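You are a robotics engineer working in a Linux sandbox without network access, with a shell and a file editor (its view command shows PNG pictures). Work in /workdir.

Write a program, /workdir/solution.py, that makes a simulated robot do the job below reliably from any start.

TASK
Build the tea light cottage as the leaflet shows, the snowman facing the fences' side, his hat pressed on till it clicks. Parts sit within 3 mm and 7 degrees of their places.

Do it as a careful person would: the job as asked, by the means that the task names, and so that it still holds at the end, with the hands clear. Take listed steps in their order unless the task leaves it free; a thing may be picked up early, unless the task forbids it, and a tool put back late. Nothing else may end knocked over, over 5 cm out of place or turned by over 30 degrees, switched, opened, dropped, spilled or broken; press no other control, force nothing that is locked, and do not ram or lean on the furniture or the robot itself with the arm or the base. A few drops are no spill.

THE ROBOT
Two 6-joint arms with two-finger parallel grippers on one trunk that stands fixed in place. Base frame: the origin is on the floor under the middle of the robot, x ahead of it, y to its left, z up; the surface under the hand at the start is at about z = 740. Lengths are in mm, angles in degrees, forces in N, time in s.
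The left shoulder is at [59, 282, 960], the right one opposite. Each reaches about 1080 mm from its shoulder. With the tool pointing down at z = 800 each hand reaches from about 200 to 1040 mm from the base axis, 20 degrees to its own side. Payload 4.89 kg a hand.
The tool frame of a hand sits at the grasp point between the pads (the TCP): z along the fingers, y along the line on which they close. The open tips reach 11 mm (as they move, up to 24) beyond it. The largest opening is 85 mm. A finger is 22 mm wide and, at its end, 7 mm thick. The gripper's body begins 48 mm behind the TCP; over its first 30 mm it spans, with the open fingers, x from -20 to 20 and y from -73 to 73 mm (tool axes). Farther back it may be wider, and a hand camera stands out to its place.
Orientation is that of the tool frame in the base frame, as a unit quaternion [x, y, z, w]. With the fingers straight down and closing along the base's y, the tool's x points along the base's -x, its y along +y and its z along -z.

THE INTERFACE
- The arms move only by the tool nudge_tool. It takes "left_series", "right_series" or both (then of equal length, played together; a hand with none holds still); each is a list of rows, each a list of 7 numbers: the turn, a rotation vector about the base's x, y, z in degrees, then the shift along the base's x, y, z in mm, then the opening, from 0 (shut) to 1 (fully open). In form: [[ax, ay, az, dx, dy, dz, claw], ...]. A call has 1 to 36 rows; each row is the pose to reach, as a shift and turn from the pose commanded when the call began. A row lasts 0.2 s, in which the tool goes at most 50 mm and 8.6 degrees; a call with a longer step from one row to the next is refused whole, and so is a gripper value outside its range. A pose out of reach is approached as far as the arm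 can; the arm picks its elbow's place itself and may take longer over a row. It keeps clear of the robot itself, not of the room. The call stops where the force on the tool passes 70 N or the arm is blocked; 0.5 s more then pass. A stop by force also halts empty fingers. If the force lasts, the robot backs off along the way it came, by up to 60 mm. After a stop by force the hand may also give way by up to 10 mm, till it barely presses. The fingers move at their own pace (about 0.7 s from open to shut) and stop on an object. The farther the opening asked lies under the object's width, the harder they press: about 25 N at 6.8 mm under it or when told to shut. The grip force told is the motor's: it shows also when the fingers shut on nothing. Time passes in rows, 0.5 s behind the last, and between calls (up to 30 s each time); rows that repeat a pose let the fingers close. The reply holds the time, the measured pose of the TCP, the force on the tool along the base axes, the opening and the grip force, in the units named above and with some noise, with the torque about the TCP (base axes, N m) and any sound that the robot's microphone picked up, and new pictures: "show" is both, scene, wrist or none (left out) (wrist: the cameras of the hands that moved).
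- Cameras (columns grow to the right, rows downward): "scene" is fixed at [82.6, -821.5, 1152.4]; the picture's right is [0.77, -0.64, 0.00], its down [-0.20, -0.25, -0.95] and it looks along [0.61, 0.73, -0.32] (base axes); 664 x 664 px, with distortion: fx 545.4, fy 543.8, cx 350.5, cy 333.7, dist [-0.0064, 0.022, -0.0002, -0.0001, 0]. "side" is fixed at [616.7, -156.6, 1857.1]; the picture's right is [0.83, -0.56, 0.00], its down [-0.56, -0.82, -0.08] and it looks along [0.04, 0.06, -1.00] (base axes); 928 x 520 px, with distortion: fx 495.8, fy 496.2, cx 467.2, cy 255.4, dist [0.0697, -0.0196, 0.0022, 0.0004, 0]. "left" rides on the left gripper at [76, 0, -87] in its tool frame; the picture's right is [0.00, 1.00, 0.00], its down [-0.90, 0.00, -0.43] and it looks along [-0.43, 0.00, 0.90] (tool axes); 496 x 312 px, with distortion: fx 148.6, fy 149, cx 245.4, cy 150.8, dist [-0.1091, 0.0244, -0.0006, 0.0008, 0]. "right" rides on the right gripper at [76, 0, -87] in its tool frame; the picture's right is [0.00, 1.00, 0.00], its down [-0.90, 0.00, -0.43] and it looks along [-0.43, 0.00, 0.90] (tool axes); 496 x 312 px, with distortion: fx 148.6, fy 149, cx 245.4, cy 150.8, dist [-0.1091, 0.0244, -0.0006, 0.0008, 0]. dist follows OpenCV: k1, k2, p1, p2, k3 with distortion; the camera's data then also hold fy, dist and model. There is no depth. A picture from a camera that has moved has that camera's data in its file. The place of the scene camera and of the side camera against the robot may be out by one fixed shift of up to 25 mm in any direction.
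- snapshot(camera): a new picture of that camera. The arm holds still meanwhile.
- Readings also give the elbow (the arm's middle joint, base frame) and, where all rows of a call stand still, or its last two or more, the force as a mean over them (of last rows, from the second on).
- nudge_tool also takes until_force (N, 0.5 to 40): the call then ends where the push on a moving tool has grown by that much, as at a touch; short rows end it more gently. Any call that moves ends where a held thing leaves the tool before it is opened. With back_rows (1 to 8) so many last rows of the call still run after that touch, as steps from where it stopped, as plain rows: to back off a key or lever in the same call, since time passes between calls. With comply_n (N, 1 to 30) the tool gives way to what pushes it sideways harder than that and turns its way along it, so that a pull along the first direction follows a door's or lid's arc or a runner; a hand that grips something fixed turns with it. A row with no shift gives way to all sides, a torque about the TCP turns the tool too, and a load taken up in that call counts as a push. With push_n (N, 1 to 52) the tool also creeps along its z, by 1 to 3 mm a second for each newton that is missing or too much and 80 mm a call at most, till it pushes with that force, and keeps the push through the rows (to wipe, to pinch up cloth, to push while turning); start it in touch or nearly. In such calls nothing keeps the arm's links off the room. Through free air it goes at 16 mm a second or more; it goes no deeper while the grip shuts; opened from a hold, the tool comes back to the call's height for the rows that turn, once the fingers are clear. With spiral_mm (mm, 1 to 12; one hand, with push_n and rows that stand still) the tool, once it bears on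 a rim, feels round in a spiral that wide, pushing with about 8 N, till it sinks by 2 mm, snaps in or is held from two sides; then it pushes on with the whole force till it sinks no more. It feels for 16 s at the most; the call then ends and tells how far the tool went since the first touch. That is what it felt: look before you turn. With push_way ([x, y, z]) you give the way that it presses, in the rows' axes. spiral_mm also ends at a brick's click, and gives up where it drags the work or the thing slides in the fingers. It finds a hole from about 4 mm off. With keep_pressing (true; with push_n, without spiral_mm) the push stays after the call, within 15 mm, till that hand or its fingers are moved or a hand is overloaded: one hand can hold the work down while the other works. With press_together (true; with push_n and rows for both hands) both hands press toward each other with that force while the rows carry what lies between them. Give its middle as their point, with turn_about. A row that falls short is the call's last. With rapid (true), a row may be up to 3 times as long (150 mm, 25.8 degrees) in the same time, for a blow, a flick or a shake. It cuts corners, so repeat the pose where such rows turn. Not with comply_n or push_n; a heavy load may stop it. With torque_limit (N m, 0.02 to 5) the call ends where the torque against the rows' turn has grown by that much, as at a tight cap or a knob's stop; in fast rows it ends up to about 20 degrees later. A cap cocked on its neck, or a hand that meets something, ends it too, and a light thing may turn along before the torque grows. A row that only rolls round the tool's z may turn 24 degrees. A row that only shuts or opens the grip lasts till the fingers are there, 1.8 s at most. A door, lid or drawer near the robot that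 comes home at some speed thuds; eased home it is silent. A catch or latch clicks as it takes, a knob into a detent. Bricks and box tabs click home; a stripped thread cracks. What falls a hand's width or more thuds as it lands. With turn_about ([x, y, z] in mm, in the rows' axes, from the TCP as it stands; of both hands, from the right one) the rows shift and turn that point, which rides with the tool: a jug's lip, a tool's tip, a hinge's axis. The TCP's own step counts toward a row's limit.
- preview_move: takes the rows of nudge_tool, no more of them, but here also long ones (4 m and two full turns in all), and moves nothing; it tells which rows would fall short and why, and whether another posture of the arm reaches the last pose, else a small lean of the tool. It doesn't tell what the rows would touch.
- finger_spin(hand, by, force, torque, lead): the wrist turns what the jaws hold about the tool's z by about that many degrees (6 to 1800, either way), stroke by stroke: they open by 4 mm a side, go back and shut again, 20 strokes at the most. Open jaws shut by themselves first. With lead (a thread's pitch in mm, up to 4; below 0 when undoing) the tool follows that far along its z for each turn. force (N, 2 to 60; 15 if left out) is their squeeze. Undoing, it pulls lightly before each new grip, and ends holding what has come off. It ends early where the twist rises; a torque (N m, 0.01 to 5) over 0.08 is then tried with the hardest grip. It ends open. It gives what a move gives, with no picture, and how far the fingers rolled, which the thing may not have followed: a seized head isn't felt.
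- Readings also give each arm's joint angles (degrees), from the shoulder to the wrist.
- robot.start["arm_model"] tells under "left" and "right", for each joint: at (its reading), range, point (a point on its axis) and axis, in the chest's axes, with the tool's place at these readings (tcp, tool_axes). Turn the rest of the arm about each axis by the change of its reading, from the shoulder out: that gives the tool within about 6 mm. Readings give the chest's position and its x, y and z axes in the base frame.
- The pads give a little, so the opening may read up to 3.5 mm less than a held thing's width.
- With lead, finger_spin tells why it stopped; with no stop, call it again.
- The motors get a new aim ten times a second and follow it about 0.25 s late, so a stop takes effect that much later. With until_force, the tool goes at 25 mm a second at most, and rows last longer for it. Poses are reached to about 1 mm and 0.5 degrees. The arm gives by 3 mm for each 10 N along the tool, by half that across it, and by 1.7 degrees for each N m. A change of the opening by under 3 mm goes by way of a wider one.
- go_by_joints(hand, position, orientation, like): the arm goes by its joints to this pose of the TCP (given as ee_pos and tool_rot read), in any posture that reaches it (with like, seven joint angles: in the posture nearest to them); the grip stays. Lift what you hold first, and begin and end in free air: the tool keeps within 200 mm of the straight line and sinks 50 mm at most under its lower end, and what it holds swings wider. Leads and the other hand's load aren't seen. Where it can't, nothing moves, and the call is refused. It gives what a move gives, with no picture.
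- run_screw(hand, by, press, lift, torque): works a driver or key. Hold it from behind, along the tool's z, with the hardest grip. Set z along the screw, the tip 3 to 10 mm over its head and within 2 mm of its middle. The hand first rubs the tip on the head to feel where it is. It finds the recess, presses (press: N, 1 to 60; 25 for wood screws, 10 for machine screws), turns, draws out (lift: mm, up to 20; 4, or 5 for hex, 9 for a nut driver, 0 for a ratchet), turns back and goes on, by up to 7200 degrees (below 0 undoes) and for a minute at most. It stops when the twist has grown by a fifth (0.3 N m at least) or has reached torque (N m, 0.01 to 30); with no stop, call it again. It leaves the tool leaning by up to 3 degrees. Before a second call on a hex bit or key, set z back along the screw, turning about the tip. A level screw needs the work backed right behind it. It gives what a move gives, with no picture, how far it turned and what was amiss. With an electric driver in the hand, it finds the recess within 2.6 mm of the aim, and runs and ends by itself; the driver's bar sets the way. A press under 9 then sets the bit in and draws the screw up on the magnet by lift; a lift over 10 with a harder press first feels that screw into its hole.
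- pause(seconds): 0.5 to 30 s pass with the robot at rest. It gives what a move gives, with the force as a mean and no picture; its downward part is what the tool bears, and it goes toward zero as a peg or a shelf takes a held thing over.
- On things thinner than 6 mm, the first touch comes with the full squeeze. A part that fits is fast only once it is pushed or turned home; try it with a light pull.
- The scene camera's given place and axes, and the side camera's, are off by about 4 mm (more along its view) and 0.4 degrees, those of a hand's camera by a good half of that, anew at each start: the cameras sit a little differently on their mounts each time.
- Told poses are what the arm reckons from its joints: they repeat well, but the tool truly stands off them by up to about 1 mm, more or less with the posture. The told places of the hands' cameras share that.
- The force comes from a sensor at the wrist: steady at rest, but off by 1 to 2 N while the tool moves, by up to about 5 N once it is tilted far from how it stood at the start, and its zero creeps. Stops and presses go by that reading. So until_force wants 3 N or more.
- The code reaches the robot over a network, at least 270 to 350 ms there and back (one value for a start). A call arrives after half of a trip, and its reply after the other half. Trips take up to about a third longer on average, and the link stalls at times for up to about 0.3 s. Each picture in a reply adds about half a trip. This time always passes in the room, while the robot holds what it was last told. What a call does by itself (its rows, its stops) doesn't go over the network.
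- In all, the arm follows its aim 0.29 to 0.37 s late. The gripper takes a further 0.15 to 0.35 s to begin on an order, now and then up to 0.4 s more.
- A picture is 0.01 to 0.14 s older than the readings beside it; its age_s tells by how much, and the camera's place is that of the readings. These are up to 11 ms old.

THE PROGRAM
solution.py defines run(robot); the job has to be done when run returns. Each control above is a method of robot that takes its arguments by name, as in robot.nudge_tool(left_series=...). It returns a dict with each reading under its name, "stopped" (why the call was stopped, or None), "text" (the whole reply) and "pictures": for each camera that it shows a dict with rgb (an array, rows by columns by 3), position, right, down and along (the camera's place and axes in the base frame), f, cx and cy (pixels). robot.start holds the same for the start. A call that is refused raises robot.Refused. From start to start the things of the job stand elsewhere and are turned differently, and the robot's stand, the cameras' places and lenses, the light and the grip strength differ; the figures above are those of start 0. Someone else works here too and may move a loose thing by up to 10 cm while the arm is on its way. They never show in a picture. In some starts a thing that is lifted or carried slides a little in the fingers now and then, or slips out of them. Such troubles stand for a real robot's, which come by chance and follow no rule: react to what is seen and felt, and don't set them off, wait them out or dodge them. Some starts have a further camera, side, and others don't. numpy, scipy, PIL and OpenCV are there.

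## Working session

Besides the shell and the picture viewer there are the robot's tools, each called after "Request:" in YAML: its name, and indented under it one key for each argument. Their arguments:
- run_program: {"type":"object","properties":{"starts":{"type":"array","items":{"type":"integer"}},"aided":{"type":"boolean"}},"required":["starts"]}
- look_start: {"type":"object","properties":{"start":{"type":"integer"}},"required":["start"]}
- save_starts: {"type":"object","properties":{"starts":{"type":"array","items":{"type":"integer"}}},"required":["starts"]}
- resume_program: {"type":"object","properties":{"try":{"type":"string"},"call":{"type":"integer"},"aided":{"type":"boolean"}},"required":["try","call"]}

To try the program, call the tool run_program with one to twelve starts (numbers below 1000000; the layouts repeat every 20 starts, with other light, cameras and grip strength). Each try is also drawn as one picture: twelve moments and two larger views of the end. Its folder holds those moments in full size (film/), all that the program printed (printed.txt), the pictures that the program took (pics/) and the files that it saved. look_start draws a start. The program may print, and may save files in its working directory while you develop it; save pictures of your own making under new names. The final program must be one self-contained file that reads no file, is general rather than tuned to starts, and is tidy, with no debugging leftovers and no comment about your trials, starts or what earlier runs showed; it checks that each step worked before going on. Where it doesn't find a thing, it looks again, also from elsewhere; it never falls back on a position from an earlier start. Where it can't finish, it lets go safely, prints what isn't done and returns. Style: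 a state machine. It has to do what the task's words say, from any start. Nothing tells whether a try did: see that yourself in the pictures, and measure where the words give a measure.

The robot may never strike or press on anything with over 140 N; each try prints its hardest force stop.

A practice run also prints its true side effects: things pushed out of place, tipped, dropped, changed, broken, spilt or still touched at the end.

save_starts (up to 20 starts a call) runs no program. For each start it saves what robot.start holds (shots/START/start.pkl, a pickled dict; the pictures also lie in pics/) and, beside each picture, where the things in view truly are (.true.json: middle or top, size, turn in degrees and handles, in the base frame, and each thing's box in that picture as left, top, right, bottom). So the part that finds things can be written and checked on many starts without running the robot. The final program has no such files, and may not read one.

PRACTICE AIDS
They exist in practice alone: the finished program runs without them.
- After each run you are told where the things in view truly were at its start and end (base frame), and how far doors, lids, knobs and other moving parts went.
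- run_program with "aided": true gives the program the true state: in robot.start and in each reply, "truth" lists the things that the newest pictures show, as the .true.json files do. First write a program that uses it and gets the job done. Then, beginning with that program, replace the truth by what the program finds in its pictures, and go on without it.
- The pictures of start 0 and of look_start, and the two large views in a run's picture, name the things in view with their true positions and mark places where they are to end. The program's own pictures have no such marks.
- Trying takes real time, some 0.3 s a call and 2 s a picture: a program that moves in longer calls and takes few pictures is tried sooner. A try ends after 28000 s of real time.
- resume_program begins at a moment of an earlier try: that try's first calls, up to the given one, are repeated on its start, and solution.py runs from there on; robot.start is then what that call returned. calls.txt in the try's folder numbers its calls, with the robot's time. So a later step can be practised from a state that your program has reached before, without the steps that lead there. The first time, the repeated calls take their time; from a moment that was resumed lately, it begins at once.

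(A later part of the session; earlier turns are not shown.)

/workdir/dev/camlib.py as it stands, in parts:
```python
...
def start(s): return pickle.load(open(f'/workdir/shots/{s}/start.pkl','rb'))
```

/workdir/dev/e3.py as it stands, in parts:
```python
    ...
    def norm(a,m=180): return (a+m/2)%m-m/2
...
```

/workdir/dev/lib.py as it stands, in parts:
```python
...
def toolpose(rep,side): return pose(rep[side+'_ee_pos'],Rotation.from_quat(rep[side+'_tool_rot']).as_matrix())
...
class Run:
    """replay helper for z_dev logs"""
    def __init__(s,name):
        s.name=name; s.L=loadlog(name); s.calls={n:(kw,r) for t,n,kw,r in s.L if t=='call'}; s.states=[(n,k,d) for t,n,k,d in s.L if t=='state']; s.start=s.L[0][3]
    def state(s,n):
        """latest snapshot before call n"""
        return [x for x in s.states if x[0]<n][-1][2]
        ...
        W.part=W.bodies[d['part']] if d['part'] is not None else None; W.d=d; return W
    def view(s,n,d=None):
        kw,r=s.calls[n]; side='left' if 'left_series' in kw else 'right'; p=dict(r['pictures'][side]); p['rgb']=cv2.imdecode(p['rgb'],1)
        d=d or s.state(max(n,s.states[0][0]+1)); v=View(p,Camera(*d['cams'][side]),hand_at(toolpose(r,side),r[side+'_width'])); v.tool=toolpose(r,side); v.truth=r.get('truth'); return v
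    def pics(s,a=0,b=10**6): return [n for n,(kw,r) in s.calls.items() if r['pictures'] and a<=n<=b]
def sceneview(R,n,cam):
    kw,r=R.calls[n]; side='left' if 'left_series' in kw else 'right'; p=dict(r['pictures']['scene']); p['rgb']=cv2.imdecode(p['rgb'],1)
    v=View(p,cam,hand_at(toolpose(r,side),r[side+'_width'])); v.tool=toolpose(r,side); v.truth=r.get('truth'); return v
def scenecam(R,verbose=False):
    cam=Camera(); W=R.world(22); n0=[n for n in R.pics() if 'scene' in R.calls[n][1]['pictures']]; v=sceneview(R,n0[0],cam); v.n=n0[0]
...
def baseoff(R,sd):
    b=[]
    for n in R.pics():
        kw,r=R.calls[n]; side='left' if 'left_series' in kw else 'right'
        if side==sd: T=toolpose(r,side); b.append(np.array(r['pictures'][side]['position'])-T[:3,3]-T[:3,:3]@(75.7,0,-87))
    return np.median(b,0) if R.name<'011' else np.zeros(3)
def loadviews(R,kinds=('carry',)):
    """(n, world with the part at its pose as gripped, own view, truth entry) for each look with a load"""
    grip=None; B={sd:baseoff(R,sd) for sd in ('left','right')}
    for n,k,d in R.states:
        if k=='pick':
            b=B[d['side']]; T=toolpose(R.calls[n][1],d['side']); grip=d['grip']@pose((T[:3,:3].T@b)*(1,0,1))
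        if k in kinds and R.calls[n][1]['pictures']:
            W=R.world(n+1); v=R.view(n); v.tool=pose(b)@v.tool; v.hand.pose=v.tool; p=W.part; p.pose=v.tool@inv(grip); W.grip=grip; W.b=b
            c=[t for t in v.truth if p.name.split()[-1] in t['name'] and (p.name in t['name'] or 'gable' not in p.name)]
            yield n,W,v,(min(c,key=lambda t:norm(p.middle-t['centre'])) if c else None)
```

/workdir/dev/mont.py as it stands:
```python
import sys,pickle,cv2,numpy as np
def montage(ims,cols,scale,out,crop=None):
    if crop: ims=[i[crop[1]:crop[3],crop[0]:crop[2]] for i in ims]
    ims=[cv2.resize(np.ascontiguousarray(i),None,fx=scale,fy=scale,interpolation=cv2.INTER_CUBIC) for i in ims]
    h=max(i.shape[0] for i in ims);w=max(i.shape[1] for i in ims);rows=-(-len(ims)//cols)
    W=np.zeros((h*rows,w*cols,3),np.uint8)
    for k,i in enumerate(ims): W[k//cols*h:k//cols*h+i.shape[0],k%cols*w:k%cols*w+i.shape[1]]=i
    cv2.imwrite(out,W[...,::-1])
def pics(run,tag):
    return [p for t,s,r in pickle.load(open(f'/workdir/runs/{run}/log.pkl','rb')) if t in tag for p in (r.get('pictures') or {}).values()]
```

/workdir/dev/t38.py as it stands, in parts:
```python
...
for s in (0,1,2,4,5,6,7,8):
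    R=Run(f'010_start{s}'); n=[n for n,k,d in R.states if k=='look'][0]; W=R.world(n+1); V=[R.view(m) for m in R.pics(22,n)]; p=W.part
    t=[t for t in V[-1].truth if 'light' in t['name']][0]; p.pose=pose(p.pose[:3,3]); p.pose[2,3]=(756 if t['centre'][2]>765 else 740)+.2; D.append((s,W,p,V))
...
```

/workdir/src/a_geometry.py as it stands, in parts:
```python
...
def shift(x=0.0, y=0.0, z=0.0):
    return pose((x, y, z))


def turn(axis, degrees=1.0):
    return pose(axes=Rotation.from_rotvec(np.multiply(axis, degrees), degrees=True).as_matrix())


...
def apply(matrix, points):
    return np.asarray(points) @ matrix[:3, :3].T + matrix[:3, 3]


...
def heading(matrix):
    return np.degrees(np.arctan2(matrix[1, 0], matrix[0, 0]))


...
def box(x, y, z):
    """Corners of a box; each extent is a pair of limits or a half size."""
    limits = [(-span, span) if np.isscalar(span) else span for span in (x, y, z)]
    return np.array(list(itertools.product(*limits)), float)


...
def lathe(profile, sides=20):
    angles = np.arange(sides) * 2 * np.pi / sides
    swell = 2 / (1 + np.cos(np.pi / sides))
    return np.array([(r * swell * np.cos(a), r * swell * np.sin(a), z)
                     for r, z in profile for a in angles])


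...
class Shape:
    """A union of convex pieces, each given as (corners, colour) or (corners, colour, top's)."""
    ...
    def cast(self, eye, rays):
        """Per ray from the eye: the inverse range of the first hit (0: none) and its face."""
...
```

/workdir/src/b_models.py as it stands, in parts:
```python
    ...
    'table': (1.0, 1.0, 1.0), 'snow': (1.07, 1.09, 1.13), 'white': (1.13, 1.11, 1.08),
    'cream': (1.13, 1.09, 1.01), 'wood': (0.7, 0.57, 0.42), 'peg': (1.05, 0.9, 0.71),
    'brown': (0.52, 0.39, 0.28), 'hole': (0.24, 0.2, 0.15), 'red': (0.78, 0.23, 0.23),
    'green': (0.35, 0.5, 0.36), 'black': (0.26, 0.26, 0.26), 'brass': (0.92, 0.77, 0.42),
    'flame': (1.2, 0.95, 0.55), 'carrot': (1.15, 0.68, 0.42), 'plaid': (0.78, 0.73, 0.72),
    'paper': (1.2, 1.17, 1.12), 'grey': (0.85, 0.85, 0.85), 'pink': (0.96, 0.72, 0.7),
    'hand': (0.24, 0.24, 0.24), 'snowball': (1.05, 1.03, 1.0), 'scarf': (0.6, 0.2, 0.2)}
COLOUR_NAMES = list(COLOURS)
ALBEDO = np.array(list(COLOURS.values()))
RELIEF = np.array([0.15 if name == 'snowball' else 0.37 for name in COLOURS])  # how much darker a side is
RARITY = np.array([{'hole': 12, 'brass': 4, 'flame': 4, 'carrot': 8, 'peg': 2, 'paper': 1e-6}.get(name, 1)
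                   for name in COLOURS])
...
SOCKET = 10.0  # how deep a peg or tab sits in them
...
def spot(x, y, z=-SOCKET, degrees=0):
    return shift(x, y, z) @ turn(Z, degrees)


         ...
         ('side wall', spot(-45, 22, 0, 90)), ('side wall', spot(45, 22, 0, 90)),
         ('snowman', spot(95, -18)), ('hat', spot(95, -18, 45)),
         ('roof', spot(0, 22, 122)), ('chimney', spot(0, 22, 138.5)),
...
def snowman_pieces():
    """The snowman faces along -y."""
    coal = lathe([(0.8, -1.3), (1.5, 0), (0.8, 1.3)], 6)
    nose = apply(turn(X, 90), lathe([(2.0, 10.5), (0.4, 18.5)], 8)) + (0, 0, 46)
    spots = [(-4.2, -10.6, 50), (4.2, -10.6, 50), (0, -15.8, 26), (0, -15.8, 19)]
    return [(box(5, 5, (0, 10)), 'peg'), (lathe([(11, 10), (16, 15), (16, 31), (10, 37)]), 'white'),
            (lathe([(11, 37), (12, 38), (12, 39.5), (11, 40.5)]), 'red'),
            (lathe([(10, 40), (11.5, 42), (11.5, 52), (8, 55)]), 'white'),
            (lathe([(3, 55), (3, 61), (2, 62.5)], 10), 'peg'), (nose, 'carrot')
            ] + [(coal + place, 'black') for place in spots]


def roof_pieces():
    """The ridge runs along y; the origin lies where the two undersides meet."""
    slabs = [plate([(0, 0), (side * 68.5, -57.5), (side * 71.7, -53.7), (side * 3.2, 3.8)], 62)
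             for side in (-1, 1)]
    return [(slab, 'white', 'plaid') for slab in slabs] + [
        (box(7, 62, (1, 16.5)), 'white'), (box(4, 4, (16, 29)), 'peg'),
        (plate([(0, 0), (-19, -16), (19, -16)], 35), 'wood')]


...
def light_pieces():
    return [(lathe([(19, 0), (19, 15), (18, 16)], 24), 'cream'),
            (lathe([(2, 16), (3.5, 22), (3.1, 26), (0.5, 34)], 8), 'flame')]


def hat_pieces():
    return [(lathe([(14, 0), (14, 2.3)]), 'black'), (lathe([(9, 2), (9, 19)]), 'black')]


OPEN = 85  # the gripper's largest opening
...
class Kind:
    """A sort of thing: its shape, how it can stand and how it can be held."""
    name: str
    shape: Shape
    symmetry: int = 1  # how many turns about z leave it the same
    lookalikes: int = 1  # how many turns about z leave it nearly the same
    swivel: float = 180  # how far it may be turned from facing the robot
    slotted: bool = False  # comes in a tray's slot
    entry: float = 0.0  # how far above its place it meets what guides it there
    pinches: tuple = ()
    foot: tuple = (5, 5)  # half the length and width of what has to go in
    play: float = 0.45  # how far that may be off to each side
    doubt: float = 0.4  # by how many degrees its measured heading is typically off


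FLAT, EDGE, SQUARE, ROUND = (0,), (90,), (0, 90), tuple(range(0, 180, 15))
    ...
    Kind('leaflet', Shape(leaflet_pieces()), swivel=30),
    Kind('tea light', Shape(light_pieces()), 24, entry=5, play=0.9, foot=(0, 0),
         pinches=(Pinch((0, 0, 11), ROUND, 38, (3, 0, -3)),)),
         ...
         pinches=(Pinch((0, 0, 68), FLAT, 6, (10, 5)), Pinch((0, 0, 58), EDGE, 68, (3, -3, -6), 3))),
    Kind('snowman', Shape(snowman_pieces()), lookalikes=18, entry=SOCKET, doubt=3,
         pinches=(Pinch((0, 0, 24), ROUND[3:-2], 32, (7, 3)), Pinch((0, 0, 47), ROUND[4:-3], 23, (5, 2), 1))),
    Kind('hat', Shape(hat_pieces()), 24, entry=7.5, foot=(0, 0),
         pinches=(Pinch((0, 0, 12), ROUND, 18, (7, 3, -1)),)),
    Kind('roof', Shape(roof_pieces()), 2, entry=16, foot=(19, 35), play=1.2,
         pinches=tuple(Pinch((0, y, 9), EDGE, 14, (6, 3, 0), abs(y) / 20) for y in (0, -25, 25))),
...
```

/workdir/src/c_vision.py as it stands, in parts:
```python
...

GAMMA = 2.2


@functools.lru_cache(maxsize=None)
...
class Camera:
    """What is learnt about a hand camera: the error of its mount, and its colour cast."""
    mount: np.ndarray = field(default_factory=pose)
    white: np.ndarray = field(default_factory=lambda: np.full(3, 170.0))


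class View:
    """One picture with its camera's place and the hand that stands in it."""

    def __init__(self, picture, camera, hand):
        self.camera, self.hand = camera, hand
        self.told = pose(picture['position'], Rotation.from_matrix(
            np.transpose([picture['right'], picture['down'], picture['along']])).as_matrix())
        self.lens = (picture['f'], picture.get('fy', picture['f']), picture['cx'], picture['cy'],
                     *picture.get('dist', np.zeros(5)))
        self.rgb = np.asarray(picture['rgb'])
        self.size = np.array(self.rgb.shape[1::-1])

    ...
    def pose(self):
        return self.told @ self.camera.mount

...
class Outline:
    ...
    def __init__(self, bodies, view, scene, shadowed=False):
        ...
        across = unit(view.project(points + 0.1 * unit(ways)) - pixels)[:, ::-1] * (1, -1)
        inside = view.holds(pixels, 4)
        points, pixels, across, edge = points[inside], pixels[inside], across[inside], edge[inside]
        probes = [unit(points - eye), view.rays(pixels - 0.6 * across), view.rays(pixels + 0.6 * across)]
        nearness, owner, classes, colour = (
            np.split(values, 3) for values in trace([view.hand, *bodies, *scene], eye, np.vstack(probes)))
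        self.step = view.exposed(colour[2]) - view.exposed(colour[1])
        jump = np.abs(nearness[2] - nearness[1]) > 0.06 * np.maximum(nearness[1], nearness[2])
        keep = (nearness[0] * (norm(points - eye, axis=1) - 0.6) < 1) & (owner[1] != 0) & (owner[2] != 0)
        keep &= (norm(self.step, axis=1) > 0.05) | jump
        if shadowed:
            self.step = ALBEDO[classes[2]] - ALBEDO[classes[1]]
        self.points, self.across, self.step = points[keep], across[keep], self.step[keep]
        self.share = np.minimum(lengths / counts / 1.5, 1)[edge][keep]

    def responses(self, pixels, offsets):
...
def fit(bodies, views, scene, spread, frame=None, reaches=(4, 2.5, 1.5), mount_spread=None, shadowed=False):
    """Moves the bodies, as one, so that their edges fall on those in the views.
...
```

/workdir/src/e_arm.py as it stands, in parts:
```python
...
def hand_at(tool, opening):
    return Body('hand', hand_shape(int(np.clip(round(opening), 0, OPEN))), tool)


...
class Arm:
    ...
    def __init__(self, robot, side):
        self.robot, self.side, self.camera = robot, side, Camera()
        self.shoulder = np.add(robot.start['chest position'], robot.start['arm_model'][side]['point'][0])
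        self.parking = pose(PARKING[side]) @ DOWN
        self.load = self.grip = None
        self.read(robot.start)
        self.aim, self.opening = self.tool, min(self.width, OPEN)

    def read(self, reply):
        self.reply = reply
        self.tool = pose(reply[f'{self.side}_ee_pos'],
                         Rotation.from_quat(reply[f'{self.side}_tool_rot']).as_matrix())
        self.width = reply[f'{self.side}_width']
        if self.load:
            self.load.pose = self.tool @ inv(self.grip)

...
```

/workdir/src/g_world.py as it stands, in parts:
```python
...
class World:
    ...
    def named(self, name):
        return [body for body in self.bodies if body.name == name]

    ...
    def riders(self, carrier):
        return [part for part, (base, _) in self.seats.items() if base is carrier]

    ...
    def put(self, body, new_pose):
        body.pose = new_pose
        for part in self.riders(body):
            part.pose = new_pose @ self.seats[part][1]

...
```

View /workdir/pics/a.png

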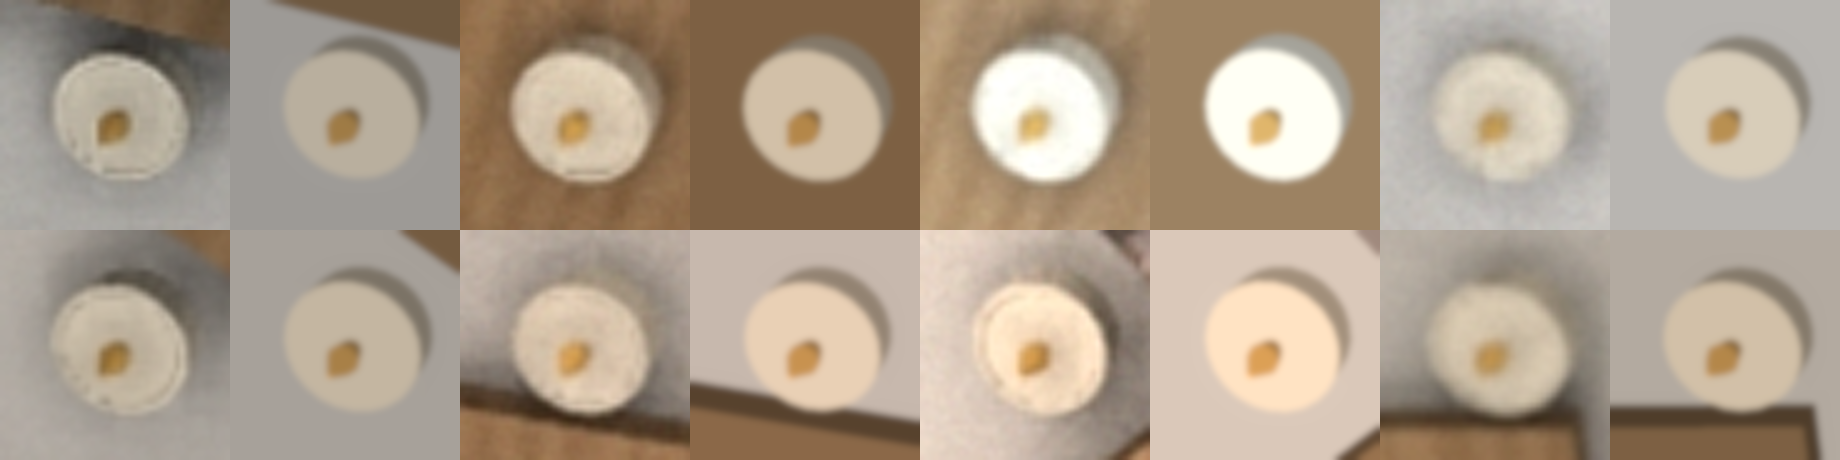

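```bash
cd /workdir; cp -r src /workdir/cache/src_010; python3 - <<'E'
def sub(f,a,b):
    s=open(f).read(); assert s.count(a)==1,(f,a,s.count(a)); open(f,'w').write(s.replace(a,b))
f='src/b_models.py'
sub(f,"'cream': (1.13, 1.09, 1.01)","'cream': (1.17, 1.13, 1.05)")
sub(f,"'flame': (1.2, 0.95, 0.55), 'carrot': (1.15, 0.68, 0.42)","'flame': (1.32, 1.05, 0.6), 'carrot': (0.85, 0.5, 0.31)")
sub(f,"'snowball': (1.05, 1.03, 1.0), 'scarf': (0.6, 0.2, 0.2)","'snowball': (0.99, 0.97, 0.94), 'scarf': (0.54, 0.17, 0.17)")
sub(f,"0.15 if name == 'snowball'","0.17 if name == 'snowball'")
sub(f,"'carrot': 8, 'peg': 2,","'carrot': 8, 'scarf': 4, 'peg': 2,")
sub(f,"spot(95, -18, 45)","spot(95, -18, 44)")
s=open(f).read(); i=s.index("    coal = lathe"); j=s.index("def roof_pieces")
s=s[:i]+'''    coal = lathe([(0.8, -1.3), (1.5, 0), (0.8, 1.3)], 6)
    nose = apply(turn(X, 90), lathe([(2.3, 10.5), (0.4, 17.5)], 8)) + (0, 0, 46)
    spots = [(-4, -10.9, 49.5), (4, -10.9, 49.5), (0, -16, 26), (0, -16, 19)]
    return [(box(5, 5, (0, 10)), 'peg'), (lathe([(3, 53), (3, 60), (2, 61)], 10), 'peg'),
            (lathe([(11, 10), (16, 15), (16, 31), (9.5, 38.5)]), 'snowball'),
            (lathe([(9.5, 38.5), (11.5, 41.5), (11.5, 50.5), (7.8, 54)]), 'snowball'),
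            (lathe([(12, 37.2), (12, 40.1)]), 'scarf'), (nose, 'carrot'),
            *((coal + place, 'black') for place in spots)]


'''+s[j:]
open(f,'w').write(s)
sub(f,"""    return [(lathe([(19, 0), (19, 15), (18, 16)], 24), 'cream'),
            (lathe([(2, 16), (3.5, 22), (3.1, 26), (0.5, 34)], 8), 'flame')]""",
"""    return [(lathe([(19, 0), (19, 15.5)], 24), 'cream'),
            (lathe([(2.6, 15), (4.3, 23), (3.1, 27), (0.5, 34)], 8), 'flame')]""")
sub(f,"""    doubt: float = 0.4  # by how many degrees its measured heading is typically off
""","""    doubt: float = 0.4  # by how many degrees its measured heading is typically off
    faced: bool = False  # its heading shows only from the front, which is -y
""")
sub(f,"lookalikes=18, entry=SOCKET, doubt=3,","lookalikes=18, entry=SOCKET, doubt=3, faced=True,")
sub(f,"Kind('hat', Shape(hat_pieces()), 24, entry=7.5,","Kind('hat', Shape(hat_pieces()), 24, entry=7,")
sub(f,"play: float = 0.45 ","play: float = 0.8 ")
sub(f,"entry=5, play=0.9,","entry=5, play=1.0,")
sub(f,"foot=(19, 35), play=1.2","foot=(19, 35), play=1.4")

f='src/c_vision.py'
sub(f,'''    """What is learnt about a hand camera: the error of its mount, and its colour cast."""
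    mount: np.ndarray = field(default_factory=pose)
''','''    """What is learnt about a hand camera: its pose in the tool frame, and its colour cast."""
    mount: np.ndarray
''')
sub(f,'''    """One picture with its camera's place and the hand that stands in it."""
''','''    """One picture, with the hand that carries its camera and stands in it."""
''')
sub(f,'''        self.told = pose(picture['position'], Rotation.from_matrix(
            np.transpose([picture['right'], picture['down'], picture['along']])).as_matrix())
''','')
sub(f,"return self.told @ self.camera.mount","return self.hand.pose @ self.camera.mount")
sub(f,"""        keep = (nearness[0] * (norm(points - eye, axis=1) - 0.6) < 1) & (owner[1] != 0) & (owner[2] != 0)
""","""        ranges = norm(points - eye, axis=1)
        keep = (nearness[0] * (ranges - 0.6) < 1) & (owner[1] != 0) & (owner[2] != 0)
""")
sub(f,"""        self.share = np.minimum(lengths / counts / 1.5, 1)[edge][keep]
""","""        self.share = (np.minimum(lengths / counts / 1.5, 1)[edge] * np.minimum(ranges / NEAR, 1) ** 4)[keep]
""")
sub(f,"GAMMA = 2.2\n","GAMMA = 2.2\nNEAR = 130.0  # nearer edges count for less, as the models' own errors show in them\n")

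f='src/e_arm.py'
sub(f,"""        self.robot, self.side, self.camera = robot, side, Camera()
""","""        self.robot, self.side = robot, side
""")
sub(f,"""        self.aim, self.opening = self.tool, min(self.width, OPEN)
""","""        self.aim, self.opening = self.tool, min(self.width, OPEN)
        picture = robot.start['pictures'][side]
        axes = Rotation.from_matrix(np.transpose([picture[name] for name in ('right', 'down', 'along')]))
        self.camera = Camera(inv(self.tool) @ pose(picture['position'], axes.as_matrix()))
""")
E
cd dev; python3 - <<'E'
s=open('lib.py').read()
a=s.index("    def view(s,n,d=None):"); b=s.index("    def pics(")
s=s[:a]+'''    def view(s,n,d=None):
        kw,r=s.calls[n]; side='left' if 'left_series' in kw else 'right'; p=dict(r['pictures'][side]); p['rgb']=cv2.imdecode(p['rgb'],1)
        d=d or s.state(max(n,s.states[0][0]+1)); T=toolpose(r,side); mount,white=d['cams'][side]
        if s.name<'011':
            if side not in s.b: s.b[side]=baseoff(s,side)
            T=pose(s.b[side])@T; mount=inv(T)@pose(p['position'],Rotation.from_matrix(np.transpose([p['right'],p['down'],p['along']])).as_matrix())@mount
        v=View(p,Camera(mount,white),hand_at(T,r[side+'_width'])); v.tool=T; v.truth=r.get('truth'); return v
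'''+s[b:]
s=s.replace("s.name=name;","s.name=name; s.b={};").replace("v.tool=pose(b)@v.tool; v.hand.pose=v.tool; ","")
open('lib.py','w').write(s)
E
export OMP_NUM_THREADS=1 OPENBLAS_NUM_THREADS=1; cat > t39.py <<'E'
from lib import *
for s in (7,1,5):
  R=Run(f'010_start{s}')
  for n,W,v,t in loadviews(R):
    pl=W.named('plinth')[0]; P=pl.pose; out=[]
    for mode in ('all','low'):
      qs=[]
      for d in ((0,0),(12,0),(0,12),(30,30)):
        W.put(pl,shift(*d)@P); G=[pl]+[p for p in W.riders(pl) if mode=='all' or p.name not in('roof','chimney')]
        qs.append(fit(G,[v],W.bodies,(3,3,1,.15,.15,2)))
        if d==(0,0): e=np.r_[(pl.pose-P)[:3,3],heading(pl.pose@inv(P))]
      out.append(f'{mode} {np.round(qs,2)} {e.round(1)}')
    print(s,n,W.part.name[:8],*out)
E
python3 t39.py
```

```text
7 29 tea ligh all [0.83 0.36 0.14 0.14] [-0.  0. -0. -0.] low [0.83 0.36 0.14 0.14] [-0.  0. -0. -0.]
7 47 post all [0.89 0.89 0.2  0.06] [ 0. -0.  0. -0.] low [0.89 0.89 0.2  0.06] [ 0. -0.  0. -0.]
7 62 post all [0.79 0.79 0.16 0.13] [ 0.  -0.  -0.1  0. ] low [0.79 0.79 0.16 0.13] [ 0.  -0.  -0.1  0. ]
7 92 post all [0.81 0.26 0.21 0.17] [-0.  -0.1 -0.1  0. ] low [0.81 0.26 0.21 0.17] [-0.  -0.1 -0.1  0. ]
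7 115 post all [0.87 0.87 0.19 0.11] [ 0. -0.  0. -0.] low [0.87 0.87 0.19 0.11] [ 0. -0.  0. -0.]
7 144 window g all [0.77 0.78 0.77 0.21] [ 0.  -0.  -0.2 -0. ] low [0.77 0.78 0.77 0.21] [ 0.  -0.  -0.2 -0. ]
7 162 door gab all [0.72 0.71 0.71 0.19] [ 0.  -0.  -0.1 -0. ] low [0.72 0.71 0.71 0.19] [ 0.  -0.  -0.1 -0. ]
7 179 side wal all [0.76 0.76 0.21 0.17] [ 0.   0.1 -0.1 -0. ] low [0.76 0.76 0.21 0.17] [ 0.   0.1 -0.1 -0. ]
7 196 side wal all [0.72 0.73 0.22 0.19] [-0.  0. -0. -0.] low [0.72 0.73 0.22 0.19] [-0.  0. -0. -0.]
7 215 snowman all [0.61 0.2  0.2  0.11] [ 0. -0. -0. -0.] low [0.61 0.2  0.2  0.11] [ 0. -0. -0. -0.]
7 232 snowman all [0.65 0.21 0.2  0.13] [ 0. -0.  0.  0.] low [0.65 0.21 0.2  0.13] [ 0. -0.  0.  0.]
7 249 hat all [0.64 0.21 0.21 0.14] [-0.  -0.   0.1 -0. ] low [0.64 0.21 0.21 0.14] [-0.  -0.   0.1 -0. ]
7 270 roof all [0.75 0.64 0.44 0.28] [-0.  -0.  -0.1  0. ] low [0.75 0.64 0.44 0.28] [-0.  -0.  -0.1  0. ]
7 288 chimney all [0.8  0.38 0.44 0.25] [ 0. -0. -0. -0.] low [0.87 0.62 0.84 0.15] [ 0.1 -0.1 -0.3 -0. ]
7 305 fir all [0.82 0.82 0.45 0.14] [-0.1  0.   0.   0. ] low [0.88 0.85 0.61 0.15] [ 0.1 -0.2 -0.4 -0. ]
7 323 fir all [0.82 0.32 0.39 0.19] [ 0.1 -0.1 -0.1  0. ] low [0.83 0.81 0.32 0.21] [ 0.5 -0.1 -1.3 -0.3]
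7 358 fence all [0.71 0.27 0.37 0.12] [ 0.1 -0.1  0.2 -0. ] low [0.77 0.23 0.37 0.12] [ 0.2  0.2 -0.6 -0.1]
7 375 fence all [0.62 0.26 0.15 0.14] [-0.1 -0.1  0.1  0.1] low [0.65 0.27 0.15 0.16] [ 0.1 -0.3 -0.5  0.2]
7 378 fence all [0.64 0.24 0.18 0.13] [-0.1 -0.1  0.1  0. ] low [0.66 0.26 0.16 0.14] [-0.  -0.2 -0.3  0.1]
7 381 fence all [0.65 0.24 0.17 0.15] [-0.1 -0.1  0.1  0. ] low [0.66 0.25 0.17 0.15] [ 0.  -0.2 -0.3  0.1]
1 29 tea ligh all [0.82 0.17 0.31 0.12] [ 0.  0. -0.  0.] low [0.82 0.17 0.31 0.12] [ 0.  0. -0.  0.]
1 48 post all [0.75 0.75 0.74 0.09] [ 0. -0.  0. -0.] low [0.75 0.75 0.74 0.09] [ 0. -0.  0. -0.]
1 88 post all [0.81 0.79 0.82 0.13] [ 0.  -0.  -0.2 -0. ] low [0.81 0.79 0.82 0.13] [ 0.  -0.  -0.2 -0. ]
1 106 post all [0.77 0.24 0.2  0.11] [-0.1 -0.  -0.1 -0. ] low [0.77 0.24 0.2  0.11] [-0.1 -0.  -0.1 -0. ]
1 156 post all [0.78 0.18 0.19 0.16] [ 0.   0.1  0.  -0.1] low [0.78 0.18 0.19 0.16] [ 0.   0.1  0.  -0.1]
1 220 post all [0.77 0.18 0.17 0.12] [ 0.1 -0.   0.  -0.1] low [0.77 0.18 0.17 0.12] [ 0.1 -0.   0.  -0.1]
1 235 post all [0.78 0.17 0.22 0.11] [-0.1  0.  -0.1  0. ] low [0.78 0.17 0.22 0.11] [-0.1  0.  -0.1  0. ]
1 252 window g all [0.74 0.25 0.75 0.14] [-0. -0. -0. -0.] low [0.74 0.25 0.75 0.14] [-0. -0. -0. -0.]
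1 269 door gab all [0.74 0.73 0.74 0.11] [-0.1 -0.  -0.2  0. ] low [0.74 0.73 0.74 0.11] [-0.1 -0.  -0.2  0. ]
1 286 side wal all [0.66 0.66 0.31 0.12] [-0.1 -0.1 -0.1 -0. ] low [0.66 0.66 0.31 0.12] [-0.1 -0.1 -0.1 -0. ]
1 303 side wal all [0.63 0.25 0.64 0.14] [-0.  -0.  -0.1  0. ] low [0.63 0.25 0.64 0.14] [-0.  -0.  -0.1  0. ]
1 327 snowman all [0.64 0.21 0.18 0.14] [-0.1 -0.   0.  -0.1] low [0.64 0.21 0.18 0.14] [-0.1 -0.   0.  -0.1]
1 379 snowman all [0.64 0.22 0.18 0.13] [-0.1 -0.   0.1 -0.1] low [0.64 0.22 0.18 0.13] [-0.1 -0.   0.1 -0.1]
1 425 hat all [0.64 0.22 0.25 0.12] [-0. -0. -0.  0.] low [0.64 0.22 0.25 0.12] [-0. -0. -0.  0.]
1 446 roof all [0.73 0.27 0.31 0.3 ] [-0.   0.1 -0.  -0. ] low [0.73 0.27 0.31 0.3 ] [-0.   0.1 -0.  -0. ]
1 512 roof all [0.73 0.2  0.73 0.07] [ 0.   0.1 -0.   0. ] low [0.73 0.2  0.73 0.07] [ 0.   0.1 -0.   0. ]
1 578 roof all [0.68 0.17 0.7  0.14] [0.  0.1 0.1 0. ] low [0.68 0.17 0.7  0.14] [0.  0.1 0.1 0. ]
5 29 tea ligh all [0.82 0.39 0.1  0.09] [-0.  0.  0.  0.] low [0.82 0.39 0.1  0.09] [-0.  0.  0.  0.]
5 48 post all [0.87 0.87 0.19 0.1 ] [0.  0.  0.1 0. ] low [0.87 0.87 0.19 0.1 ] [0.  0.  0.1 0. ]
5 66 post all [0.84 0.27 0.2  0.19] [-0.  -0.1  0.  -0. ] low [0.84 0.27 0.2  0.19] [-0.  -0.1  0.  -0. ]
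5 83 post all [0.85 0.47 0.86 0.16] [ 0.  0.  0. -0.] low [0.85 0.47 0.86 0.16] [ 0.  0.  0. -0.]
5 135 post all [0.86 0.36 0.85 0.16] [ 0. -0. -0. -0.] low [0.86 0.36 0.85 0.16] [ 0. -0. -0. -0.]
5 175 post all [0.88 0.33 0.37 0.19] [-0.  0.  0.  0.] low [0.88 0.33 0.37 0.19] [-0.  0.  0.  0.]
5 192 window g all [0.8  0.33 0.79 0.25] [ 0.  0.  0. -0.] low [0.8  0.33 0.79 0.25] [ 0.  0.  0. -0.]
5 209 door gab all [0.79 0.79 0.25 0.18] [ 0.1 -0.  -0.1 -0. ] low [0.79 0.79 0.25 0.18] [ 0.1 -0.  -0.1 -0. ]
5 226 side wal all [0.83 0.32 0.84 0.17] [ 0.1  0.  -0.1 -0. ] low [0.83 0.32 0.84 0.17] [ 0.1  0.  -0.1 -0. ]
5 246 side wal all [0.8  0.4  0.24 0.16] [ 0.1 -0.   0.1 -0. ] low [0.8  0.4  0.24 0.16] [ 0.1 -0.   0.1 -0. ]
5 265 snowman all [0.72 0.33 0.29 0.05] [ 0.  0.  0. -0.] low [0.72 0.33 0.29 0.05] [ 0.  0.  0. -0.]
5 322 snowman all [0.73 0.33 0.29 0.07] [ 0. -0.  0.  0.] low [0.73 0.33 0.29 0.07] [ 0. -0.  0.  0.]
```

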